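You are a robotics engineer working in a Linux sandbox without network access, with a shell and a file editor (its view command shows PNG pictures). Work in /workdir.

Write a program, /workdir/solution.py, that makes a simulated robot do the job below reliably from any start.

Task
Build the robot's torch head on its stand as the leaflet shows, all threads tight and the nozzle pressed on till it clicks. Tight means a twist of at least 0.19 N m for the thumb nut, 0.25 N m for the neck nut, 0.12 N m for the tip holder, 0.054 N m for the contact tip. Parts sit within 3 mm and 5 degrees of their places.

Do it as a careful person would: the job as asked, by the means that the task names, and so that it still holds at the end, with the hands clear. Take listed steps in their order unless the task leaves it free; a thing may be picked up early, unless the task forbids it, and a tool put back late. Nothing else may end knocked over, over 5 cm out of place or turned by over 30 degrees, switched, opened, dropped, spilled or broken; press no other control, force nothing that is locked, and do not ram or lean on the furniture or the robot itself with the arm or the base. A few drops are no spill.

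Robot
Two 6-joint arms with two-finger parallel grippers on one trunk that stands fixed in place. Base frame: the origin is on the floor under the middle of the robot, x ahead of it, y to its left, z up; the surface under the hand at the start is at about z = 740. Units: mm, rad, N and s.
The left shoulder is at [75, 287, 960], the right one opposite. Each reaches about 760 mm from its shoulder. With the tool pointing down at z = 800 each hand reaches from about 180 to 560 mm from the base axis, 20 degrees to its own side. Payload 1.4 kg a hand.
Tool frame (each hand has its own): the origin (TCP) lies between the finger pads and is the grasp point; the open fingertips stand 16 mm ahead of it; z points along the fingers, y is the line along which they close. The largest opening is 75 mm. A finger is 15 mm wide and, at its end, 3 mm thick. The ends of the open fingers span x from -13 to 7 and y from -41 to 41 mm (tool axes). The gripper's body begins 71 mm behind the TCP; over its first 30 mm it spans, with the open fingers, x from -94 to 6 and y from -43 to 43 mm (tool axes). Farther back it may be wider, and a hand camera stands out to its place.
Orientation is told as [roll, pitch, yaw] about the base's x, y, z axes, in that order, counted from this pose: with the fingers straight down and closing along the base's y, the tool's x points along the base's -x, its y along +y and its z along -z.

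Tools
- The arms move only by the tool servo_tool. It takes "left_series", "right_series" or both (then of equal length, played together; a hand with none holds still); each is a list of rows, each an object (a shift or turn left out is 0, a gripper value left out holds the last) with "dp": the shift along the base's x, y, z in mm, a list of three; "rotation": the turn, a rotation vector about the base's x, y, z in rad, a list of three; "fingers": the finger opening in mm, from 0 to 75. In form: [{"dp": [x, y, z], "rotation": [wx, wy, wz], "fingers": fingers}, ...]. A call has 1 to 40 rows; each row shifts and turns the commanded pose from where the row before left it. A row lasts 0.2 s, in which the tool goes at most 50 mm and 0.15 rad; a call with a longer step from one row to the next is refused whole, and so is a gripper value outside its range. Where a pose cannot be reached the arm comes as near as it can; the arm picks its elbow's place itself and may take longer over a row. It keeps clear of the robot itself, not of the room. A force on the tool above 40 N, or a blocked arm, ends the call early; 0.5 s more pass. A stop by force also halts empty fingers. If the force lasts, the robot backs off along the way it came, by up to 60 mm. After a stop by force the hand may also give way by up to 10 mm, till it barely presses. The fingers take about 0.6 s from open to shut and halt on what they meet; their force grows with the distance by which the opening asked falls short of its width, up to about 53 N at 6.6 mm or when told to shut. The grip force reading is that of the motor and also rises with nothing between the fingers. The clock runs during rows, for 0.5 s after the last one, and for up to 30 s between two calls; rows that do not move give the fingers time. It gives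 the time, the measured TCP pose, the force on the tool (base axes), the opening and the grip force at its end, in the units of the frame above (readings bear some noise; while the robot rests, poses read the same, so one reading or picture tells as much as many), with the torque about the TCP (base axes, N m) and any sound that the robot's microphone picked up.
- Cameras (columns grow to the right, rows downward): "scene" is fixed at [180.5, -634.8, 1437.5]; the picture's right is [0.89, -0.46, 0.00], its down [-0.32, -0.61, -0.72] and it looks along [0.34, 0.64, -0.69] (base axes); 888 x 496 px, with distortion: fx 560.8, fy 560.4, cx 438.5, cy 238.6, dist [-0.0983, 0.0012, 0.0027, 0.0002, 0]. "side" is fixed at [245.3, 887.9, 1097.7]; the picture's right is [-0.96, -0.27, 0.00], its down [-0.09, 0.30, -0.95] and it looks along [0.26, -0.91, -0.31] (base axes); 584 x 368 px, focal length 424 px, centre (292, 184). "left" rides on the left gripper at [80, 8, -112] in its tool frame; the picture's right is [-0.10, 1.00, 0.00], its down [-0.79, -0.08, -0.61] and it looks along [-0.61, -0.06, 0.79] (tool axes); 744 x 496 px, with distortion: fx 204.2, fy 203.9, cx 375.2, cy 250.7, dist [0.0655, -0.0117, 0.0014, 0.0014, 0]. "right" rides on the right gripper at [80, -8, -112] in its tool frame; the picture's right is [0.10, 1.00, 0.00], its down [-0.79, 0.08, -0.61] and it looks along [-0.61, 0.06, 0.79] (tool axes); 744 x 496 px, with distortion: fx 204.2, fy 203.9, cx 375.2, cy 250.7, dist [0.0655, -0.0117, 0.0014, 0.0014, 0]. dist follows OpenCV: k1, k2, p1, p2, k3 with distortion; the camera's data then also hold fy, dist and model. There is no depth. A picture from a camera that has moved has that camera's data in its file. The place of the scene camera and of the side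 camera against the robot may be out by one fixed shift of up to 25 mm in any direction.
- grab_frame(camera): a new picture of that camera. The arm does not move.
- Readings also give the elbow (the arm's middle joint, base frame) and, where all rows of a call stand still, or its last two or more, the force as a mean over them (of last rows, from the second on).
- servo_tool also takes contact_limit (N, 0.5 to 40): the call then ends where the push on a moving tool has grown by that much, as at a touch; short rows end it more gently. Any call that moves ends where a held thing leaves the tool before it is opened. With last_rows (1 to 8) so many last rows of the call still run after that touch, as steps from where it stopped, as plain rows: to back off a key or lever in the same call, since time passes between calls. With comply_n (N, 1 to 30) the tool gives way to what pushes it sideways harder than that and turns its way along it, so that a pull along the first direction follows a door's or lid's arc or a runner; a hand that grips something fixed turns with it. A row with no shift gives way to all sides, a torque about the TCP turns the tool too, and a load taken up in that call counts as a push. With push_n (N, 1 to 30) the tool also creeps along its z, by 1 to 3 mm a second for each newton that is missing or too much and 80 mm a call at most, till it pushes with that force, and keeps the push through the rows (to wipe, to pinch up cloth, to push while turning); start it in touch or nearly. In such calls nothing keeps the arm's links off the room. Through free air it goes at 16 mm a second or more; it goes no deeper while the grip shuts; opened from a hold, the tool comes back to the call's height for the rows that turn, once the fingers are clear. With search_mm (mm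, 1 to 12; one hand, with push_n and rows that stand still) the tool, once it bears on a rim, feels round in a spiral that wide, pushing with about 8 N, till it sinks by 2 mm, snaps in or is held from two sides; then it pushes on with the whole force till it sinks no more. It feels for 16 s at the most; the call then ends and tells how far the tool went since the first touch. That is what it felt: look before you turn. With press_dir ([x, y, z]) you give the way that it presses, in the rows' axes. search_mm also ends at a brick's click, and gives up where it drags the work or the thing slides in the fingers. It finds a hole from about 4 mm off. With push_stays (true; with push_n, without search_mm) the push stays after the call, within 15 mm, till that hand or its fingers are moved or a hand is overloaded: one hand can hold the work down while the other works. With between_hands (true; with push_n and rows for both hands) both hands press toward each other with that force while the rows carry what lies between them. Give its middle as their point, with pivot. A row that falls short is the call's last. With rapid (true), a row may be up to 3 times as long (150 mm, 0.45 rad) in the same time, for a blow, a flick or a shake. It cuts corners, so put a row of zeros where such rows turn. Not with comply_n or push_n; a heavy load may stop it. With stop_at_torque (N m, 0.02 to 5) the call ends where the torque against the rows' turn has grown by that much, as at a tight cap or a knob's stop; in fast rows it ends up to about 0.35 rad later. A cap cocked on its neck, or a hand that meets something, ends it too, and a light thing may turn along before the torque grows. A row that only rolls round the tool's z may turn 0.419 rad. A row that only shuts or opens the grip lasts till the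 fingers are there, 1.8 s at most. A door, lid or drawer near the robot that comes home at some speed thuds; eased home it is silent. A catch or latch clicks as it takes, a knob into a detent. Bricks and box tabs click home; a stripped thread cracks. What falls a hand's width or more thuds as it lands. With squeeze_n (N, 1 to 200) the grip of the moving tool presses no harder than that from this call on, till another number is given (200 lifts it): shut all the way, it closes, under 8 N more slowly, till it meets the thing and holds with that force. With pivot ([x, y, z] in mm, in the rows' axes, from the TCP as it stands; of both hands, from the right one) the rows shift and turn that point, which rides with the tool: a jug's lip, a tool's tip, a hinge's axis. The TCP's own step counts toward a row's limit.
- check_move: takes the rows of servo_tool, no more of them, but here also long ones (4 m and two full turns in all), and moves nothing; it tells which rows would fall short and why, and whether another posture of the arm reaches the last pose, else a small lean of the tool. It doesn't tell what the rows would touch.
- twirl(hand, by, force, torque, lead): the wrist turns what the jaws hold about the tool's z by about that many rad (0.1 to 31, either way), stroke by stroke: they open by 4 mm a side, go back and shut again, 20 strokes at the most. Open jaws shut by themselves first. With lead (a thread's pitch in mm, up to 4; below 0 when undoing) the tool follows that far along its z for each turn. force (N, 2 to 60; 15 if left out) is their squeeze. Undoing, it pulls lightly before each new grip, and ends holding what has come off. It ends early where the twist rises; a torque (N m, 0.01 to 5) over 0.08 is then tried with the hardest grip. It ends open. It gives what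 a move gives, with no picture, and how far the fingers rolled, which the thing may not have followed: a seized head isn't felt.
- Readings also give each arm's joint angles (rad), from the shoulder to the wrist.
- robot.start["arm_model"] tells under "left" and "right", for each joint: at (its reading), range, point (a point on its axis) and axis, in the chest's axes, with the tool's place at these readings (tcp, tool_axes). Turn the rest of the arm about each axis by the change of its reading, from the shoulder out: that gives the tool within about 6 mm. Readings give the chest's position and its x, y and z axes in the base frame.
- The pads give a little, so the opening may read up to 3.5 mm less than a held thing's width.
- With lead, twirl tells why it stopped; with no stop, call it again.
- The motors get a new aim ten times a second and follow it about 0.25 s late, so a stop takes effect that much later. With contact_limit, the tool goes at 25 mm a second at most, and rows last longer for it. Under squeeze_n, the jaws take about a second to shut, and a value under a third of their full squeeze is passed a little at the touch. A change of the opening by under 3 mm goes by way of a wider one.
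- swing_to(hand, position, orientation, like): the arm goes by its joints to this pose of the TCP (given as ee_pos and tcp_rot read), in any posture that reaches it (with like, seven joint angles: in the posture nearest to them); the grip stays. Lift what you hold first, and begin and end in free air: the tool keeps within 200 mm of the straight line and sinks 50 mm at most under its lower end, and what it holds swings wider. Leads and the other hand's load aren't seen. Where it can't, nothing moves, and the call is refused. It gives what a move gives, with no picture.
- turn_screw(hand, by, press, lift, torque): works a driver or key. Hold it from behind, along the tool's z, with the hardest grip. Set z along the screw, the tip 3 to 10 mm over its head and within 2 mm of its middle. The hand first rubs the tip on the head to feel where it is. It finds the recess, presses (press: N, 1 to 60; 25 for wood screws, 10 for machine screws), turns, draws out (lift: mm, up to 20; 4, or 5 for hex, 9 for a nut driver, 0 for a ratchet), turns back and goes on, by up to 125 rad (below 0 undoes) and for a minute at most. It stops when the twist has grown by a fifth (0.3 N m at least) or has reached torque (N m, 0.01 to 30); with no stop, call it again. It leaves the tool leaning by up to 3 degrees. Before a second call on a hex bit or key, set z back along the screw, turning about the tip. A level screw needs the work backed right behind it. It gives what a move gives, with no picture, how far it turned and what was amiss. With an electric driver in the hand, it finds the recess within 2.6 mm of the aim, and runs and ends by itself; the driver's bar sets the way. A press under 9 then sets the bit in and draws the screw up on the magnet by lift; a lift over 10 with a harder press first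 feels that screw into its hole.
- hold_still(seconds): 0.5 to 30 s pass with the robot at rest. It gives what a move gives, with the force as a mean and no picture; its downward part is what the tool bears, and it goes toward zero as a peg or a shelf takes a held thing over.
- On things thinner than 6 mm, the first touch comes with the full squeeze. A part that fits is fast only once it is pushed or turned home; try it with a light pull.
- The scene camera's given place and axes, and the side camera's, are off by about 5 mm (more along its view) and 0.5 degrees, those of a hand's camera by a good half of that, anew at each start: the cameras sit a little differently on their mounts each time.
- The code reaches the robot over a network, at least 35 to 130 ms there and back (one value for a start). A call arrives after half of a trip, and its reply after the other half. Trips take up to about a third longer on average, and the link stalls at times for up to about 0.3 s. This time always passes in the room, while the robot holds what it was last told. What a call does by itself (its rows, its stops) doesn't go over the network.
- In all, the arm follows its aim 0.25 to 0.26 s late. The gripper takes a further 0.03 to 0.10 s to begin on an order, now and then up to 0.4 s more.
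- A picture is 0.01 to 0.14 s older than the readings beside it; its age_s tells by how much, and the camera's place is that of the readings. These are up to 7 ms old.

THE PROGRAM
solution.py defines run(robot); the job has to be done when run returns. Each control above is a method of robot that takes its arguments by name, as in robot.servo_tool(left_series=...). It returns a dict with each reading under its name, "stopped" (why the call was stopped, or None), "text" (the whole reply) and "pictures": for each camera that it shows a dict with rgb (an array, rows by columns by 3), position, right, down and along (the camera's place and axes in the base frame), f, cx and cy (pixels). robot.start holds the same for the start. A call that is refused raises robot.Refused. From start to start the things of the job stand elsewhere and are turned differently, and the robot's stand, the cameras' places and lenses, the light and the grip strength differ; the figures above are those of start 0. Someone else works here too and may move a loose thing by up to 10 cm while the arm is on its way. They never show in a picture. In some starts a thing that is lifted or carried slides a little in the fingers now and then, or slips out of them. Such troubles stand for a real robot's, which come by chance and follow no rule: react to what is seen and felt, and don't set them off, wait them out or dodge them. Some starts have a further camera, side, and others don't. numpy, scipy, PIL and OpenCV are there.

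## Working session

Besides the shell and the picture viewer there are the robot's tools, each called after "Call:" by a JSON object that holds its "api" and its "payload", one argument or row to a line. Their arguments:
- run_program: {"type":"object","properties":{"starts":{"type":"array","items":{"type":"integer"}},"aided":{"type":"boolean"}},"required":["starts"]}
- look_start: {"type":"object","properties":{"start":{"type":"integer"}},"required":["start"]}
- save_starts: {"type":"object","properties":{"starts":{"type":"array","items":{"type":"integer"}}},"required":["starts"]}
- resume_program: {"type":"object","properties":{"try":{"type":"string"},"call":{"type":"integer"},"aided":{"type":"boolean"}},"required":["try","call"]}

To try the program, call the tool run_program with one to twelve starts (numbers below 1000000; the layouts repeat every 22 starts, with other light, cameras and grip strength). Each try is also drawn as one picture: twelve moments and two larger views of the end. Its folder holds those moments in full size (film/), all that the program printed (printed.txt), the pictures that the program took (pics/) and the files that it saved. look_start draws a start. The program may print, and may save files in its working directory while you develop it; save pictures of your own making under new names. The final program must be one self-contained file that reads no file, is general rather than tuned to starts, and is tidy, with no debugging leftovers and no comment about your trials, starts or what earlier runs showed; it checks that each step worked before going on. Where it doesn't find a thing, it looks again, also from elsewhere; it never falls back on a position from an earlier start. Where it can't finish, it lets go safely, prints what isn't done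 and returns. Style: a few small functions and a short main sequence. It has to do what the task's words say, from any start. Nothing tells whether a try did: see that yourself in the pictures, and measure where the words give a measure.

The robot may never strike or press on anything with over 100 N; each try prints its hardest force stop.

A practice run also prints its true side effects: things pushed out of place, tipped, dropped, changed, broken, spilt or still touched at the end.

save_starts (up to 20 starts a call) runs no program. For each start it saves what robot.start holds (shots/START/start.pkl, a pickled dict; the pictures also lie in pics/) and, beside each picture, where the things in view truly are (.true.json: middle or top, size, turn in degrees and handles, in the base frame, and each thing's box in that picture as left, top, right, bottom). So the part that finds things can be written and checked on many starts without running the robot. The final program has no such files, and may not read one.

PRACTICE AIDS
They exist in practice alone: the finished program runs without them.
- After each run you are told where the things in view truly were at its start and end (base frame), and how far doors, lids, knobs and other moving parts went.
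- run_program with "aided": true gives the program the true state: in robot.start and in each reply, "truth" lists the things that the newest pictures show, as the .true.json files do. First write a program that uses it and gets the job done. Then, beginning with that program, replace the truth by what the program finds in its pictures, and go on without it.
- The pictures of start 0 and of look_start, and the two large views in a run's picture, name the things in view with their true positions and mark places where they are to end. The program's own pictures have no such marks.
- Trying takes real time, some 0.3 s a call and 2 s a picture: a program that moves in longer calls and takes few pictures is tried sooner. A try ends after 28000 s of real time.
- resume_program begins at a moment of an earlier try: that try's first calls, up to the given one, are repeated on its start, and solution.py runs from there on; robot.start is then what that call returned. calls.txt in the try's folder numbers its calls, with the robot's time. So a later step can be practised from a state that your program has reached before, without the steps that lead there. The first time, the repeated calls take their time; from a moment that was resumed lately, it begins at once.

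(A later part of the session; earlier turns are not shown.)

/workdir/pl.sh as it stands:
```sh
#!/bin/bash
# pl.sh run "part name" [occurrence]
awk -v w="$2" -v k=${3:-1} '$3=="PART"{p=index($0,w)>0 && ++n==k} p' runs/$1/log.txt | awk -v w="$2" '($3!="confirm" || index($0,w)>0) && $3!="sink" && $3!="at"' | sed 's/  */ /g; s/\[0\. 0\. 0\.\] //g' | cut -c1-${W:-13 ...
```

```bash
cd /workdir; export N=75 W=150; ./pl.sh 055_start114 "gas nozzle" | grep -v "survey"; for r in runs/055_* runs/051_*; do grep "rests gas nozzle" $r/log.txt | tail -1 | sed 's/  */ /g' | cut -c1-90; done
```

```text
 1180 2661 PART gas nozzle
 1180 2661 plan 1.85
 1180 2661 take gas nozzle right -0.02 0.65 0.65
 1184 2666 #253 spot 0.72 [-0.17 0.09 0. ] [(0.82,)]
 1187 2668 #254 spot 0.67 [ 0.49 -0.21 0. ] [(0.68,)]
 1190 2670 opening 28.3 50.3
 1191 2671 #255 spot 0.67 [0.29 0.13 0. ] [(0.7,)]
 1197 2688 watcher [536.95 98.99 931.01] worker 0.43
 1199 2692 #256 gauge 0.65 [-0.36 0.03 0.94] [ 0.1 0.5 -0.1] [(0.84, [-0.4, -0.4, -0.6], 0.69), (0.87, [-0.5, -0.2, 0.2], 0.61)]
 1199 2693 gauged e [-4.2 0.6 81.5] [-0.7 1.2 1.7] cmd [4.7 1.6 4.7] F [5.3 3.3 0.7] 28.3
 1207 2700 #258 gauge 0.66 [-0.13 0.03 0.12] [ 0. -0.2 -0. ] [(0.83, [-0.2, 0.0, -0.3], 0.68), (0.0,)]
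 1207 2700 gauged e [-0.3 0.8 3.9] [ 0.1 -0.2 1.3] cmd [5. 1. 5.6] F [4.2 2.7 0.3] 28.3
 1210 2704 #260 gauge 0.66 [-0.03 0.02 -0.02] [ 0. -0. -0.] [(0.82, [-0.1, -0.1, -0.3], 0.68), (0.0,)]
 1210 2704 gauged e [0.1 1. 3.6] [ 0.2 -0.3 1.2] cmd [4.9 0.3 4.9] F [3.6 2.2 0.2] 28.3
 1233 2735 #262 gauge 0.67 [-0.39 0.01 0.14] [-0. -0. 0.] [(0.82, [-0.1, 0.2, 0.0], 0.24), (0.0,)]
 1233 2735 blocked e [ 1.5 -0.4 2.7] [ 0.4 -1.1 1.1] cmd [ 0.4 -0.6 -0.6] F [3.1 1.3 4. ] 28.3
 1240 2765 #264 spot 0.72 [-0.48 0.87 -5.25] [(0.82,)]
 1246 2770 press 0.45 [-0.21 0.29 -1. ] [5.1 3.3 2.3]
 1247 2772 press 0.45 [-0.33 0.26 -2.07] [ 2.2 -0.2 1.8]
 1248 2773 press 0.45 [-0.54 0.45 -3.18] [2.6 1.2 5.2]
 1249 2775 press 0.45 [-0.54 0.24 -4.97] [4.2 1.1 6.3]
 1250 2776 press 0.45 [-0.44 -0.18 -5.94] [2.3 0.6 8.5]
 1251 2778 press 0.45 [-0.97 0.7 -7.04] [ 1.2 0.4 10.5]
 1252 2781 press 0.45 [-1.28 0.38 -8.02] [ 0.8 0.4 13.4]
 1253 2783 press 0.45 [-0.97 -0.03 -8.61] [ 0.7 -1.3 15.2]
 1254 2785 !! ['heard: snap']
 1258 2792 #265 spot 0.7 [-0.78 0.53 -4.24] [(0.83,)]
 1258 2792 rests gas nozzle [-0.78 0.53 -4.24 0. 0. -1.16]
 1258 2792 TROUBLE the gas nozzle is 4 mm from its place
 1298 2885 confirm gas nozzle [484.39 -37.55 878.89] 1.61 0.0 0.5
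 1301 2898 #282 spot 0.69 [ 0.12 1.91 -1.58] [(0.83,)]
 1307 2904 #283 spot 0.7 [-0.74 0.46 -4.18] [(0.83,)]
 1307 2904 rests gas nozzle [-0.74 0.46 -4.18 0. 0. 0. ]
 1307 2904 TROUBLE the gas nozzle is 4 mm from its place
 1349 3001 confirm gas nozzle [483.94 -37.2 879.09] 1.61 0.0 0.5
 1352 3014 #301 spot 0.7 [ 0.89 1.68 -1.98] [(0.82,)]
 1358 3021 #302 spot 0.7 [-0.63 0.48 -3.92] [(0.83,)]
 1358 3021 rests gas nozzle [-0.63 0.48 -3.92 0. 0. 0. ]
 1358 3021 TROUBLE the gas nozzle is 4 mm from its place
 1401 3110 confirm gas nozzle [484.35 -37.56 878.91] 1.61 0.0 0.49
 1404 3120 #320 spot 0.7 [ 0.21 2.09 -1.56] [(0.83,)]
 1408 3124 #321 spot 0.7 [-0.81 0.55 -3.92] [(0.83,)]
 1408 3124 rests gas nozzle [-0.81 0.55 -3.92 0. 0. 0. ]
 1408 3124 TROUBLE the gas nozzle is 4 mm from its place
 1450 3221 confirm gas nozzle [484.41 -37.56 878.82] 1.61 0.0 0.49
 1453 3242 #339 spot 0.7 [ 0.5 2.15 -1.77] [(0.83,)]
 1458 3248 #340 spot 0.7 [-0.74 0.46 -4.03] [(0.83,)]
 1458 3248 rests gas nozzle [-0.74 0.46 -4.03 0. 0. 0. ]
 1458 3248 TROUBLE the gas nozzle is 4 mm from its place
 1500 3345 confirm gas nozzle [484.44 -37.55 878.91] 1.61 0.0 0.49
 1503 3356 #358 spot 0.69 [ 0.03 2.01 -1.59] [(0.83,)]
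 1507 3360 #359 spot 0.7 [-0.66 0.52 -4.01] [(0.83,)]
 1507 3361 rests gas nozzle [-0.66 0.52 -4.01 0. 0. 0. ]
 1507 3361 TROUBLE the gas nozzle is 4 mm from its place
 1549 3459 confirm gas nozzle [484.41 -37.52 878.91] 1.61 0.0 0.5
 1552 3471 #377 spot 0.71 [ 0.5 2.33 -1.49] [(0.84,)]
 1557 3477 #378 spot 0.72 [-0.65 0.64 -3.51] [(0.84,)]
 1557 3477 rests gas nozzle [-0.65 0.64 -3.51 0. 0. 0. ]
 1557 3477 TROUBLE the gas nozzle is 4 mm from its place
 1599 3575 confirm gas nozzle [484.19 -37.4 878.98] 1.61 0.0 0.5
 1602 3585 #396 spot 0.69 [ 0.5 1.84 -1.85] [(0.82,)]
 1606 3590 #397 spot 0.7 [-0.7 0.46 -4.04] [(0.83,)]
 1606 3590 rests gas nozzle [-0.7 0.46 -4.04 0. 0. 0. ]
 1606 3590 TROUBLE the gas nozzle is 4 mm from its place
 1606 3590 state 13 calls 1606 cpu 325 MB 268
 1267 2967 rests gas nozzle [ 0.91 -0.46 -1.56 0. 0. -1.16]
 1381 2945 rests gas nozzle [ 0.27 -0.42 -0.77 0. 0. -2.06]
 1280 2843 rests gas nozzle [ 0.96 0. -1.32 0. 0. -1.17]
 1306 2890 rests gas nozzle [ 0.34 0.12 -1.34 0. 0. -1.48]
 1606 3590 rests gas nozzle [-0.7 0.46 -4.04 0. 0. 0. ]
 1248 2780 rests gas nozzle [ 0.42 -0.23 -0.7 0. 0. 1.81]
 1446 3122 rests gas nozzle [ 0.69 -0.19 -1.04 0. 0. -0.88]
 1256 2662 rests gas nozzle [-0.14 -0.81 -0.61 0. 0. -1.18]
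 1253 2951 rests gas nozzle [ 0.05 -0.09 -1.95 0. 0. 2.1 ]
 1293 2799 rests gas nozzle [ 0.45 0.09 -0.81 0. 0. -0.87]
 1439 3287 rests gas nozzle [-0.16 -0.43 -1.67 0. 0. 2.4 ]
 1367 2936 rests gas nozzle [ 0.61 -1. -1.53 0. 0. -1.76]
 1343 3148 rests gas nozzle [ 0.14 -1.03 -0.51 0. 0. -0.58]
 1357 3042 rests gas nozzle [ 0.36 0.06 -0.5 0. 0. -0.89]
 1235 3027 rests gas nozzle [ 0.67 -0.06 -0.2 0. 0. -0.58]
 1316 3134 rests gas nozzle [-0.21 -1.08 -1.01 0. 0. 1.8 ]
 1364 3350 rests gas nozzle [ 0.34 -0.04 0.69 0. 0. 2.42]
 1268 3161 rests gas nozzle [ 0.04 0.21 -1.53 0. 0. 1.82]
 1303 3070 rests gas nozzle [ 0.47 0.17 -0.73 0. 0. -0.87]
 1350 3158 rests gas nozzle [-0.45 -0.6 -2.6 0. 0. -1.16]
 1355 3293 rests gas nozzle [-0.29 -0.89 1. 0. 0. -1.18]
 1279 2877 rests gas nozzle [ 0.43 0.28 -0.27 0. 0. -1.17]
 1329 3236 rests gas nozzle [ 0.31 -0.25 -1.02 0. 0. -1.18]
```

```bash
cd /workdir && ls && wc -l src/*.py
```

```text
M_005_start0.pkl
M_005_start2.pkl
T_005_start0.pkl
T_005_start2.pkl
X_005_start0.pkl
__pycache__
ba.py
cal.py
dims.py
dry.py
ed.py
exp.py
exp2.py
exp_drag.py
exp_drop.py
exp_drop2.py
exp_guard.py
exp_st.py
exp_survey.py
fitk.py
kin.py
lab.py
lg.sh
lib0.py
mask_left.png
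mask_right.png
mk.sh
mkstate.py
o1.txt
o2.txt
off.py
pics
pl.sh
plot.py
prof.py
rect.py
runs
sfm.py
shots
show.py
solution.py
src
src_old1
src_old2
src_old3
src_old4
src_old5
src_old6
start0
t1.py
t10.py
t11.py
t12.py
t13.py
t2.py
t20.py
t21.py
t22.py
t23.py
t24.py
t25.py
t3.py
t30.py
t31.py
t32.py
t33.py
t34.py
t35.py
t36.py
t37.py
t38.py
t39.py
t4.py
t40.py
t41.py
t42.py
t5.py
t50.py
t51.py
t52.py
t53.py
t54.py
t55.py
t56.py
t57.py
t58.py
t59.py
t6.py
t60.py
t61.py
t62.py
t63.py
t64.py
t65.py
t66.py
t67.py
t68.py
t69.py
t7.py
t8.py
t9.py
top.txt
v
vis.py
  149 src/a_geom.py
  211 src/b_arm.py
  158 src/c_bench.py
  179 src/d_shape.py
   40 src/dev.py
  113 src/e_parts.py
  123 src/f_find.py
  116 src/g_plan.py
  183 src/h_cell.py
  460 src/i_handle.py
  157 src/j_main.py
 1889 total
```

```bash
cd /workdir && cat src/j_main.py
```

```text
# ---------------------------------------------------------------- looking over the bench

# Poses of the left hand (x, y, z, yaw, pitch) from which its camera covers its half of the bench.
OUTLOOKS = [(300, 480, 990, 0.5, -0.1), (470, 540, 950, 1.0, 0.25), (600, 480, 930, -0.2, 0.7), (510, 330, 930, 0.7, 0.1),
            (430, 380, 920, -0.8, 0.7), (340, 250, 990, -0.2, -0.05), (330, 90, 930, -1.3, 0.15), (470, 110, 940, 0.3, 0.15),
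            (570, 60, 930, -0.7, 0.65), (540, 230, 930, -1.0, 0.25)]


def look_round(cell, elsewhere):
    """Pictures of the whole bench, from the usual outlooks or from others round them."""
    views = []
    for arm in cell.arms:
        cell.park(cell.other(arm))
        for outlook in OUTLOOKS:
            for x, y, z, yaw, pitch in cell.dice.normal(outlook, [50, 50, 15, 0.5, 0.15], (12, 5)) if elsewhere else [outlook]:
                pose = np.array([x, arm.sign * y, z]), tool_axes(arm.sign * yaw, pitch)
                q = arm.reach(pose, 0.5)
                if q is not None and cell.gaps(arm, FULL_OPEN)(q)[1] > 20 and (path := cell.route(arm, pose, FULL_OPEN, 20)):
                    cell.run(arm, path)
                    views.append(cell.see(arm))
                    break
    return views


def guesses_for(cell, part, volume):
    """Where the part may be: in its slot in the rack, on the bench or on the rack in any way that it rests, or on the torch."""
    floors = [(0, None)]
    if cell.rack.pose is not None:
        floors.append((cell.rack.height, cell.rack))
        yield from (attach(cell.rack.pose, standing(way * part.slot[0], 0, part.slot[1])) for way in (1, -1) if part.slot)
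    for floor, support in floors:
        spare = np.min([distance_to(*thing, SITES + (floor + 4) * UP) for thing in cell.things(support) + [PLATFORM]], axis=0)
        free = (spare > max(part.width / 2 - 2, 5)) & (distance_to(*support.thing, SITES + 9 * UP) < 0 if support else bench_top(volume))
        for rest in [HOME, *part.rests()]:
            yield from likely_poses(part, lifted(rest, floor), volume, free, 3 if support or tilted(rest) else 8)
    if part is cell.next_part and cell.stand.done:
        yield from (lifted(cell.seat(part), z) for z in np.arange(0, part.entry - part.seat + 3, 4))


def find_all(cell, views):
    """Finds every thing that is not yet on the torch; the one being worked on is sought most closely."""
    handled = cell.next_part if cell.stand.done else None
    before = {part: [] if part.pose is None else [part.pose] for part in cell.all[1:] if not part.done}
    for part in before:
        part.pose = None
    for part in before:
        if part is not handled and before[part]:
            part.pose = confirm(part, before[part], views, cell.things(), 0.55)
    volume = colour_volume(views, cell.things(cell.leaflet))
    cell.leaflet.pose = leaflet_pose(volume)
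    for part in sorted(before, key=lambda part: (part is handled, -part.radius)):
        if part.pose is None:
            guesses = itertools.chain(before[part], guesses_for(cell, part, volume))
            part.pose = confirm(part, guesses, views, cell.things(), 1 if part is handled else 0.55)
    cell.stand.done = cell.stand.pose is not None


def survey(cell):
    """Looks over the bench, and again from elsewhere if a thing is missing; the first time, the arms are measured too."""
    views = look_round(cell, False)
    if cell.bench is None:
        views = calibrate(cell.arms, views)
        cell.bench = Bench(views)
    note("survey", views, [])
    find_all(cell, views)
    if any(part.pose is None for part in cell.all):
        views += look_round(cell, True)
        note("survey2", views, [])
        find_all(cell, views)


# ---------------------------------------------------------------- the job

def check(cell, arm, part):
    """Looks whether the part sits in its place."""
    seat = cell.seat(part)
    spot(cell, arm, part, 0.5, 1.2, least=0.47)
    miss = gap(seat, part.pose)
    say("rests", part.name, miss)
    if norm(miss[:2]) > 3.5 or abs(miss[2]) > 3.5:
        raise Trouble(f"the {part.name} is {norm(miss[:3]):.0f} mm from its place")
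    part.pose, part.done = lifted(part.pose, -miss[2]) if part.period else seat, True


def fit_part(cell, part):
    """Takes the part from wherever it is now to its place, and makes it fast."""
    arm = next((arm for arm in cell.arms if arm.holds), None)
    if not cell.stand.done or arm is None and part.pose is None:
        raise Trouble(f"the {part.name if cell.stand.done else 'stand'} is not to be seen")
    if arm or not cell.on_torch(part) or part.pose[0][2] > TABLE + part.seat + part.free + 3:
        arm = put(cell, arm or fetch(cell, part))
    if part.lead:
        arm = screw(cell, part)
    elif part.free or arm is None:
        arm = press(cell, part)
    check(cell, arm, part)


def back_off(cell):
    """Opens empty fingers and raises both hands from whatever they were at."""
    for arm in cell.arms:
        arm.relax()
        if not arm.holds:
            arm.grip(arm.opening + 10)
        if arm.pose[0][2] < TABLE + 240:
            part = arm.holds
            rise_by(arm, max(cell.seat(part)[0][2] + hover_for(cell, part) - arm.foot[2], 20) if part else 40)


def recover(cell, failures):
    """Gets ready for another attempt: a held part is first tried again as it is, then set down and found anew."""
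    back_off(cell)
    for arm in cell.arms:
        if arm.holds and failures % (4 if arm.holds.slot else 2) == 0:
            cell.park(cell.other(arm))
            set_down(cell, arm, free_places(cell, arm.holds))
    if not any(arm.holds for arm in cell.arms):
        survey(cell)


def install(cell, part):
    """Tries the part, each time a little otherwise, till it is in place; tells whether it is."""
    for attempt in range(8):
        cell.daring = 1.5 * bool(attempt)
        try:
            if attempt or cell.bench is None:
                recover(cell, attempt)
            fit_part(cell, part)
            return True
        except Exception as trouble:
            print(f"{part.name}: {trouble}")
            say("TROUBLE", trouble if isinstance(trouble, Trouble) else traceback.format_exc())
    return False


def clear_hands(cell):
    """Sets down what is held and takes both hands away."""
    for arm in sorted(cell.arms, key=lambda arm: arm.holds is not None):
        try:
            if arm.holds:
                back_off(cell)
                set_down(cell, arm, free_places(cell, arm.holds))
            cell.park(arm)
        except Exception as trouble:
            print(trouble)


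def run(robot):
    cell = Cell(robot)
    for part in cell.parts:
        if not install(cell, part):
            break
    clear_hands(cell)
    missing = [part.name for part in cell.parts if not part.done]
    print("Not done: " + ", ".join(missing) if missing else "The torch head is built.")
```

```bash
cd /workdir && cat src/i_handle.py
```

```text
# ---------------------------------------------------------------- choosing a grasp

PITCHES = (0.55, 0.45, 0.65, 0.35, 0.75, 0.25, 0.85, 0.15, 0.92, 0.97)
BACK_PITCHES = (-0.1, -0.3, -0.45, -0.57, -0.64)


def grasp_pose(part, yaw, pitch, along=0.0):
    x, y, z = part.at(part.low + 8 + along)
    return grip_pose(np.array([x, y, max(z - 8, part.bottom + 1.5)]), yaw, pitch)


def grasps(cell, arm, part, anywhere):
    """Poses of the tool for taking the part, in groups of one pitch; at its usual hold, or anywhere along it."""
    holds = [0]
    if lying(part.pose):
        yaws = np.arctan2(*part.pose[1][1::-1, 2]) + np.array([0, np.pi])
        holds += [along for along in (-24, 24) if anywhere and -4 < part.low + along < part.height - 14]
    elif part is cell.parts[0]:
        yaws = heading(part.pose) + np.array([0, np.pi])
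    else:
        yaws = arm.bearing(part.pose[0]) + np.arange(-1.5, 1.6, 0.25)
    return [[grasp_pose(part, yaw, pitch, along) for yaw in yaws]
            for along in holds for pitch in PITCHES + BACK_PITCHES * int(tilted(part.pose))]


def opening_for(part):
    return part.width + (12 if lying(part.pose) else 21)


def effort(cell, arm, tool, part, opening, rise):
    """How awkward it is to work on the part with the tool at this pose and so far above it."""
    joints, pitch = [], tool_pitch(tool)
    for pose in (lifted(tool, rise), tool):
        joints.append(arm.reach(pose))
        if joints[-1] is None or joints[-1][3] > 1.5 or abs(pitch) > 1.35:
            return np.inf
    balls = np.vstack([hand_balls(lifted(tool, 3), min(opening, FULL_OPEN)), link_balls(arm, joints[1])])
    spare = min(room(balls, cell.things(part) + [PLATFORM]), headroom(placed(PALM, tool)))
    if min(spare, headroom(balls)) < 2:
        return np.inf
    stretch, lean = 0.35 / min(q[2] for q in joints), max(pitch, 0.15) - 0.55
    return 10 / spare + stretch ** 2 + 3 * lean ** 2 + 0.4 * joints[1][5] ** 2 + cell.whim()


def hidden(cell, arm, tool, part):
    """The share of the part that other things hide from the hand's camera."""
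    eye = arm.camera_pose(tool, arm.errors)[0]
    ring = part.width / 2 * np.array([[1, 0, 0], [0, 1, 0], [-1, 0, 0], [0, -1, 0]])
    points = part.pose[0] + np.vstack([ring + UP * part.low, ring + UP * part.height]) @ part.pose[1].T
    rays = points[:, None] + np.linspace(0.05, 0.95, 25)[:, None] * (eye - points)[:, None]
    return np.mean(np.any([np.zeros(8), *(distance_to(*thing, rays).min(1) < 0 for thing in cell.near(eye, 150, part))], axis=0))


def placing(cell, arm, part, held, goal, rise):
    """The effort and the pose of the easiest way to set the part at the goal, turned as its shape allows."""
    period = 0 if lying(goal) else part.period
    tools = [attach(attach(goal, standing(0, 0, 0, angle)), inverse(held)) for angle in np.arange(0, 6.2, period or 0.3)]
    return min(((effort(cell, arm, tool, part, part.width + 10, rise), tool) for tool in tools
                if abs(wrapped(tool_yaw(tool) - arm.bearing(goal[0]))) < (1.9 if period else 1.1) and abs(tool[1][2, 1]) < 0.16),
               key=first, default=(np.inf, None))


def hover_for(cell, part):
    """How far over its seat the part is clear of what is built."""
    seat = cell.seat(part)[0]
    tops = [other.pose[0][2] + other.height for other in cell.parts if other.done and norm((other.pose[0] - seat)[:2]) < 5]
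    return max([*tops, TABLE + part.entry]) + 16 - seat[2]


def lift_for(cell, part):
    """How far over its grasp the hand is clear of the part, and the part of what it stands in."""
    top = cell.seat(part)[0][2] + hover_for(cell, part) if cell.on_torch(part) else TABLE + 54 * bool(part.slot)
    return 2 * part.radius + 15 if tilted(part.pose) else max(top - part.pose[0][2], part.height - part.low + 12)


def plan(cell, part, goal, rise):
    """The easiest grasp that brings the part to the goal: its effort, the arm, and the part's pose in the tool."""
    best, lift = (np.inf, None, None), lift_for(cell, part)
    for arm in cell.arms:
        for tools in grasps(cell, arm, part, lying(goal)):
            takes = [(effort(cell, arm, tool, part, opening_for(part), lift), tool) for tool in tools]
            takes = [(cost + 4 * hidden(cell, arm, tool, part), tool) for cost, tool in takes if cost < best[0]]
            for cost, tool in sorted(takes, key=first)[:None if part.period or lying(part.pose) else 1]:
                if cost < best[0]:
                    held = attach(inverse(tool), part.pose)
                    best = min(best, (cost + placing(cell, arm, part, held, goal, rise)[0], arm, held), key=first)
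    return best


def plan_to_seat(cell, part):
    return plan(cell, part, cell.seat(part), hover_for(cell, part))


# ---------------------------------------------------------------- taking and setting down

def spot(cell, arm, part, slack, lift=0.0, least=0.35):
    """Looks at a resting part and corrects its pose."""
    view, spread = cell.see(arm), pose_leeway(part, part.pose, slack, lift)
    pose, score = fitted(*part.thing, [view], spread, others=cell.near(part.pose[0], 150, part))
    note("spot", [view], [(part.shape, pose)], None, score, gap(part.pose, pose))
    if score < least:
        raise Trouble(f"the {part.name} is not where it was")
    part.pose = pose


def take(cell, part, arm, held):
    """Grips the part so that it has this pose in the tool, and lifts it."""
    rise = lift_for(cell, part)
    say("take", part.name, arm.side, tool_yaw(attach(part.pose, inverse(held))), tool_pitch(attach(part.pose, inverse(held))), tool_pitch(inverse(held)))
    cell.park(cell.other(arm))
    cell.travel(arm, lifted(attach(part.pose, inverse(held)), rise), fingers=opening_for(part))
    spot(cell, arm, part, 4, least=0.45)
    arm.settle(lifted(attach(part.pose, inverse(held)), 7), within=2, tries=2)
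    spot(cell, arm, part, 1)
    arm.held = held
    sink(arm, part.pose[0][:2], part.pose[0][2], part.pose[0][2] - 2)
    say("at grasp", arm.foot - part.pose[0])
    arm.grip(0)
    say("opening", arm.opening, arm.read("grasp_force"))
    least, most = (2, 2 * part.radius) if tilted(part.pose) else (part.width - 4, part.width)
    if not least < arm.opening < most + 2:
        raise Trouble(f"the fingers missed the {part.name}")
    spot(cell, arm, part, 1, least=0)
    if lying(part.pose):
        part.pose = turned(part.pose, tool_yaw(arm.pose) - tool_yaw(attach(part.pose, inverse(held))), arm.pose[0])
    arm.holds, arm.held, arm.width, part.pose = part, attach(inverse(arm.pose), part.pose), arm.opening, None
    rise_by(arm, rise, 0)


def let_go(arm):
    part, arm.holds = arm.holds, None
    arm.grip(part.width + 10)


def rise_by(arm, height, margin=0.7):
    """Goes straight up, as far as the arm reaches."""
    poses = line(arm.pose, lifted(arm.pose, height), 5, 1)
    arm.follow(itertools.takewhile(lambda pose: arm.reach(pose, margin) is not None, poses))


def leave(arm, part):
    """Raises the open fingers over the part."""
    rise_by(arm, max(part.top + 12 - fingertip(arm.pose)[2], 5))


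def sink(arm, axis, floor, rim, press=7.0):
    """Lowers the foot along an upright line till it is at the floor, is borne by something or slides off the line.

    It goes slowly near the height of the rim, most of all while it is not yet over the line. Tells whether it got down.
    """
    lag, aside = 0.0, np.zeros(2)
    for _ in range(40):
        miss, height = axis - arm.foot[:2], arm.foot[2]
        if height < floor + 0.7 or lag > press or height < rim + 1 and norm(miss) > 3.2:
            break
        drop = 1 if 1 < height - rim < 5 and norm(miss) > 0.9 else 2 if abs(height - rim) < 6 or lag > 3.5 else 4
        drop = min(drop, height - floor + 0.3)
        shift = np.clip(aside + 0.8 * miss * (norm(miss) > (0.7 if height < rim - 3 else 0.2)), -5, 5) - aside
        aside += shift
        if arm.nudge(shift, drop):
            break
        lag = max(0.0, lag + drop - height + arm.foot[2])
        state(arm, standing(*axis, rim, heading(attach(arm.pose, arm.held))), f"sink {lag:.1f}")
    return arm.foot[2] < floor + 0.7


def lower(cell, arm, watcher, goal, point):
    """Lowers the held part to the goal. Where it meets a rim, it rises and aims anew, each time a little elsewhere.

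    It aims slightly short, since a part that bears on a rim slides away from the arm's base.
    """
    rim, start = point[2], max(point[2] + 11, arm.foot[2] - 11)
    for attempt in range(10):
        aside = 0.3 * np.sqrt(max(attempt - 1, 0)) * turn(UP * 2.4 * attempt)[:, 0]
        axis = (goal[0] + aside - 0.35 * arm.outward(point))[:2]
        if attempt:
            rise_by(arm, rim + 14 - arm.foot[2])
            cell.gauge(arm, point, watcher)
        arm.go(attach((np.r_[axis, rim + 9 if attempt else start], goal[1]), inverse(arm.held)), mm=6)
        for height in (5.5, 3):
            if not sink(arm, axis, rim + height, rim):
                break
            cell.gauge(arm, point, watcher)
            state(arm, (np.r_[axis, rim], goal[1]), "gauged")
        else:
            sink(arm, axis, goal[0][2] - 3, rim, 7 + 0.6 * attempt)
        arm.relax()
        cell.gauge(arm, point, watcher)
        state(arm, goal, "blocked")
        rim = arm.foot[2] if norm(arm.foot[:2] - goal[0][:2]) < 3 else max(arm.foot[2], point[2])
        if rim < goal[0][2] + min(3, 0.55 * (point[2] - goal[0][2])):
            return
    raise Trouble(f"the {arm.holds.name} does not go on")


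def put(cell, arm):
    """Sets the held part on the torch, as far as it goes without turning or pressing."""
    part = arm.holds
    seat, rise = cell.seat(part), hover_for(cell, part)
    cost, tool = placing(cell, arm, part, arm.held, seat, rise)
    if cost == np.inf:
        raise Trouble(f"no way to bring the {part.name} to its place")
    seat, entry = attach(tool, arm.held), part.entry - part.seat
    point = seat[0] + UP * entry
    cell.park(cell.other(arm))
    cell.travel(arm, lifted(tool, rise))
    watcher = cell.watch(arm, [lifted(tool, entry + 3), lifted(tool, rise), tool], point)
    say("watcher", watcher and watcher.pose[0], "worker", tool_yaw(tool))
    cell.gauge(arm, point, watcher, anew=True)
    state(arm, seat, "gauged")
    lower(cell, arm, watcher, lifted(seat, part.free), point)
    cell.park(cell.other(arm))
    part.pose = standing(*seat[0][:2], arm.foot[2], heading(attach(arm.pose, arm.held)))
    if part.lead:
        start_thread(cell, arm)
    else:
        let_go(arm)
    leave(arm, part)
    return arm


def free_places(cell, part):
    """Poses on the bench where the part would have room, upright or on its side. A fallen part is turned close to an arm."""
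    sites = np.array([(x, y, TABLE + 4) for x in range(260, 620, 30) for y in range(-390, 420, 30)], float)
    spare = np.min([distance_to(*thing, sites) for thing in cell.things(part) + [PLATFORM]], axis=0)
    fallen = part.pose is not None and tilted(part.pose)
    sides = [*filter(lying, part.rests())] if fallen or part.pose is None else []
    for rest in [*sides, HOME] if part.slot else [HOME, *sides]:
        handy = [(300, 230), (300, -230)] if fallen or lying(rest) else [cell.stand.pose[0][:2] * [1, 0.5] - [110, 0]]
        roomy = sites[spare > part.size(rest) + 30, :2]
        for x, y in roomy[cdist(roomy, handy).min(1).argsort()[:40:3]]:
            for yaw in np.arange(0, 6.2 if lying(rest) else part.period or 0.01, 0.78):
                yield attach(standing(x, y, TABLE, yaw), rest)


def set_down(cell, arm, goals):
    """Sets the held part on the bench, at the first of the goals that the hand can reach."""
    part = arm.holds
    for goal in goals:
        cost, tool = placing(cell, arm, part, arm.held, lifted(goal, 4), 21)
        if cost < np.inf and (path := cell.route(arm, lifted(tool, 21), arm.opening, 30)):
            cell.run(arm, path)
            cell.see(arm)
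            arm.go(lifted(tool, 4), mm=6)
            sink(arm, goal[0][:2], goal[0][2] - 2, goal[0][2])
            arm.relax()
            part.pose = np.r_[arm.foot[:2], goal[0][2]], attach(tool, arm.held)[1]
            let_go(arm)
            return leave(arm, part)
    raise Trouble(f"no place to set the {part.name} down")


def touching(arm, point, pitch, roll):
    """The tool's pose with the shut fingertips at the point."""
    axes = tool_axes(arm.bearing(point), pitch) @ turn(UP * roll)
    return point - np.r_[(axes @ [1, 0, 16])[:2], fingertip((np.zeros(3), axes))[2]], axes


def plan_drag(cell, part):
    """The arm, and the tool's first and last pose against the part, to draw the plate by one end or another part by its far rim."""
    overs = (9, 5, 0, -5) if lying(part.pose) else (9, 5, 0)
    spots = [(-45, 7), (45, 7)] if part is cell.parts[0] else [(0, max(part.radius + over, 4)) for over in overs]
    leans = [*itertools.product(np.arange(0.45, 1, 0.15), [0]), *itertools.product(np.arange(1.15, 1.26, 0.03), (1.57, -1.57))]
    options = []
    for arm, (end, beyond), (pitch, roll) in itertools.product(cell.arms, spots, leans):
        middle = np.r_[part.at(part.height / 2, end)[:2], part.top]
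        out = arm.outward(middle)
        tools = [touching(arm, middle + (beyond - by) * out, pitch - 0.0025 * by * abs(roll), roll) for by in (0, 3, 30, 65)]
        cost = sum(effort(cell, arm, tool, part, 0, 6) for tool in tools[1:]) + 25 * pitch - 1.5 * beyond
        cost += 40 / max(room(shape_balls(part.shape, shifted(part.pose, -40 * out)), cell.things(part)), 1)
        options.append((cost + norm(middle - arm.chain.base) / 15, arm, tools[0], tools[-1], (pitch, beyond)))
    cost, arm, *tools, info = min(options, key=first)
    say("drag", arm.side, cost, *info)
    if cost == np.inf:
        raise Trouble(f"the {part.name} is out of reach")
    return arm, *(attach(inverse(part.pose), tool) for tool in tools)


def drag(cell, part):
    """Bears on the part with the shut fingertips and draws it toward the arm."""
    arm, start, end = plan_drag(cell, part)
    out, depth = arm.outward(part.pose[0]), 6 if part is cell.parts[0] else 15
    cell.park(cell.other(arm))
    cell.travel(arm, shifted(attach(part.pose, start), 45 * UP - 30 * out), fingers=0)
    for height in (20, 6):
        spot(cell, arm, part, 4, least=0.42)
        above = line(lifted(attach(part.pose, start), height), arm.pose, 1, 1)
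        arm.settle(next(pose for pose in above if arm.reach(pose, 0.2) is not None), tries=2)
    start, end = shifted(attach(part.pose, start), -depth * (UP + 0.45 * out)), lifted(attach(part.pose, end), -min(depth, 10))
    arm.go(start, mm=3)
    say("pressing", fingertip(arm.pose) - part.at(part.height), arm.read("wrist_force"))
    arm.follow(line(start, end, 2.5, 1))
    say("dragged", fingertip(arm.pose) - part.at(part.height), arm.read("wrist_force"))
    rise_by(arm, 35)


def bring_nearer(cell, part):
    """Moves a part that no grasp brings to the torch to a place from which one does; one on its head is laid on its side."""
    here, best = part.pose, (np.inf, None, None, None)
    for goal in [goal for goal in free_places(cell, part) if lying(goal) or not part.slot]:
        cost, arm, held = plan(cell, part, goal, 25)
        if cost < best[0] and (lying(here) or not tilted(here)):
            part.pose = goal
            cost, part.pose = cost + plan_to_seat(cell, part)[0], here
        best = min(best, (cost, arm, held, goal), key=first)
        if best[0] < 4:
            break
    _, arm, held, goal = best
    say("nearer", best[0], goal and goal[0])
    if arm:
        take(cell, part, arm, held)
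        set_down(cell, arm, [goal, *free_places(cell, part)])
    else:
        drag(cell, part)
    if not arm or lying(part.pose):
        survey(cell)


def find_roll(cell, arm):
    """Finds how the square end of the held part is turned about the part's axis."""
    view = cell.gauge(arm, arm.foot, None)
    shape, pose = arm.load(arm.pose)[0]
    rolls = [standing(0, 0, 0, angle) for angle in np.arange(0, arm.holds.period, 0.05)]
    scores = [fitted(shape[:1], attach(pose, roll), [view], leeway(0.5, 0.5, 0.5), others=[(shape[1:], pose)])[1] for roll in rolls]
    say("roll", np.round(scores, 2))
    arm.held = attach(arm.held, rolls[ndimage.gaussian_filter1d(scores, 1, mode="wrap").argmax()])


def fetch(cell, part):
    """Picks the part up with a grasp that suits its place on the torch; tells the arm."""
    for _ in range(5):
        if part.pose is None:
            raise Trouble(f"the {part.name} is not to be seen")
        (cost, arm, held), lay = plan_to_seat(cell, part), tilted(part.pose)
        say("plan", cost)
        if arm:
            take(cell, part, arm, held)
            if lay and part.period:
                find_roll(cell, arm)
            return arm
        bring_nearer(cell, part)
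    raise Trouble(f"no grasp for the {part.name}")


# ---------------------------------------------------------------- turning and pressing home

def sweep(cell, arm, part, tool):
    """The widest run of turns about the part that the tool can make, as its clockwise and its other end."""
    angles, things, free = np.arange(-2.2, 2.25, 0.1), cell.near(part.pose[0], 250, part), []
    for angle in angles:
        pose = turned(tool, angle, part.pose[0])
        q = arm.reach(pose)
        free.append(q is not None and q[2] > 0.45
                    and room(np.vstack([hand_balls(lifted(pose, 2), part.width + 11), link_balls(arm, q)]), things, 3) > 2)
    runs, count = ndimage.label(free)
    return max((angles[runs == i + 1][[0, -1]] for i in range(count)), key=np.ptp, default=np.zeros(2))


def start_thread(cell, arm):
    """Gives the held part its first turn, lets it go and turns back."""
    tool, axis = arm.pose, arm.foot
    clockwise, other = sweep(cell, arm, arm.holds, tool)
    angle = min(0, clockwise) if other > -0.25 else 0
    arm.follow(arc(lifted(tool, -2), axis, angle), wait=1, stop_at_torque=0.3)
    angle = wrapped(tool_yaw(arm.pose) - tool_yaw(tool))
    let_go(arm)
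    arm.follow(arc(turned(tool, angle, axis), axis, -angle))


def close_in(cell, arm, part, yaw, pitch):
    """Brings the open fingers to both sides of a part on the torch."""
    cell.park(cell.other(arm))
    cell.travel(arm, lifted(grasp_pose(part, yaw, pitch), part.height - part.low + 10), fingers=part.width + 16)
    spot(cell, arm, part, 0 if part.lead else 1, 2.5)
    arm.settle(grasp_pose(part, yaw, pitch))
    arm.grip(part.width + 10)


def measure(cell, arm, part, lift):
    """How far over its seat the part stands, measured against what is round it."""
    view, things, seat = cell.see(arm), cell.near(part.pose[0], 45, part), cell.seat(part)[0]
    cell.register(view, part.pose[0], things, [part.thing])
    pose, score = fitted(*part.thing, [view], leeway(0, 0, lift), others=things)
    note("measure", [view], [(part.shape, pose), *things], (pose[0], 45), score, [*(pose[0] - seat), 0, 0, 0])
    if score < 0.47:
        raise Trouble(f"the {part.name} is not on the torch")
    part.pose = pose
    return pose[0][2] - seat[2]


def stroke(arm, part, pitch, yaw, angle):
    """Turns the part clockwise from this yaw; tells whether it was too tight for that."""
    axis, tool = part.pose[0], grasp_pose(part, yaw, pitch)
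    arm.settle(tool, within=1.5, tries=2)
    arm.grip(0, squeeze=part.squeeze)
    if abs(arm.opening - part.width) > 4.5:
        raise Trouble(f"the fingers missed the {part.name}")
    stopped = arm.follow(arc(lifted(tool, -0.5), axis, -angle, angle * part.lead / 2 / np.pi), wait=0,
                         stop_at_torque=1.4 * part.tight)
    say("stroke", angle, arm.opening, arm.read("grasp_force"), arm.read("ft_torque")[2], arm.read("wrist_force"), yaw - tool_yaw(arm.pose))
    arm.grip(part.width + 11)
    return bool(stopped) and "torque" in stopped


def swivel(arm, part, pitch, yaw):
    """Turns the open hand about the part to this yaw."""
    now = tool_yaw(arm.pose)
    arm.follow(arc(grasp_pose(part, now, pitch), part.pose[0], yaw - now), wait=2)


def screw(cell, part):
    """Turns the part down, stroke by stroke, till three in a row end at more than the twist that it needs."""
    seat, options = cell.seat(part)[0], []
    for arm, pitch in itertools.product(cell.arms, (0.35, 0.5, 0.65, 0.8)):
        yaws = arm.bearing(seat) + sweep(cell, arm, part, grasp_pose(part, arm.bearing(seat), pitch))
        above = lifted(grasp_pose(part, yaws.mean(), pitch), part.height - part.low + 10)
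        if np.ptp(yaws) > 0.45 and arm.reach(above) is not None:
            options.append((np.ptp(yaws) - 0.5 * abs(pitch - 0.55) - 0.2 * cell.whim(), arm, pitch, yaws.mean(), np.ptp(yaws)))
    if not options:
        raise Trouble(f"no way to turn the {part.name}")
    _, arm, pitch, middle, widest = max(options, key=first)
    say("screw", arm.side, pitch, middle, widest)
    close_in(cell, arm, part, middle, pitch)
    heights, stalls, angle = [measure(cell, arm, part, 2.5)], 0, widest
    while stalls < 3 and len(heights) < 70 and (len(heights) < 9 or heights[-9] - heights[-1] > 0.4):
        swivel(arm, part, pitch, middle + angle / 2)
        stalls = stalls + 1 if stroke(arm, part, pitch, middle + angle / 2, angle) else 0
        swivel(arm, part, pitch, middle)
        heights.append(measure(cell, arm, part, 0.6))
        slowed = heights[-1] < 1.5 and heights[-2] - heights[-1] < 0.06 * part.lead * angle
        angle = min(widest, 1.0) if stalls or slowed else widest
    leave(arm, part)
    if heights[-1] > 2:
        raise Trouble(f"the {part.name} does not turn down")
    return arm


def press(cell, part):
    """Grips the part, with the fingers as steep as they reach, and presses it down till it clicks or is borne."""
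    seat, rise = cell.seat(part)[0], part.height - part.low + 10
    options = [(effort(cell, arm, grasp_pose(part, arm.bearing(seat), pitch), part, part.width + 16, rise) + 10 * pitch, arm, pitch)
               for arm, pitch in itertools.product(cell.arms, PITCHES)]
    _, arm, pitch = min(options, key=first)
    close_in(cell, arm, part, arm.bearing(seat), pitch)
    if part.pose[0][2] > seat[2] + 2 or part.free and not cell.clicks:
        arm.grip(0)
        clicks, before = cell.clicks, arm.pose[0]
        for _ in range(14):
            if arm.nudge((0, 0), 2.5) or cell.clicks > clicks or arm.read("wrist_force")[2] > 32:
                break
            say("press", pitch, arm.pose[0] - before, arm.read("wrist_force"))
        arm.relax()
        arm.grip(part.width + 10)
    leave(arm, part)
    if part.free and not cell.clicks:
        raise Trouble(f"the {part.name} has not clicked")
    part.pose = seat, part.pose[1]
    return arm
```

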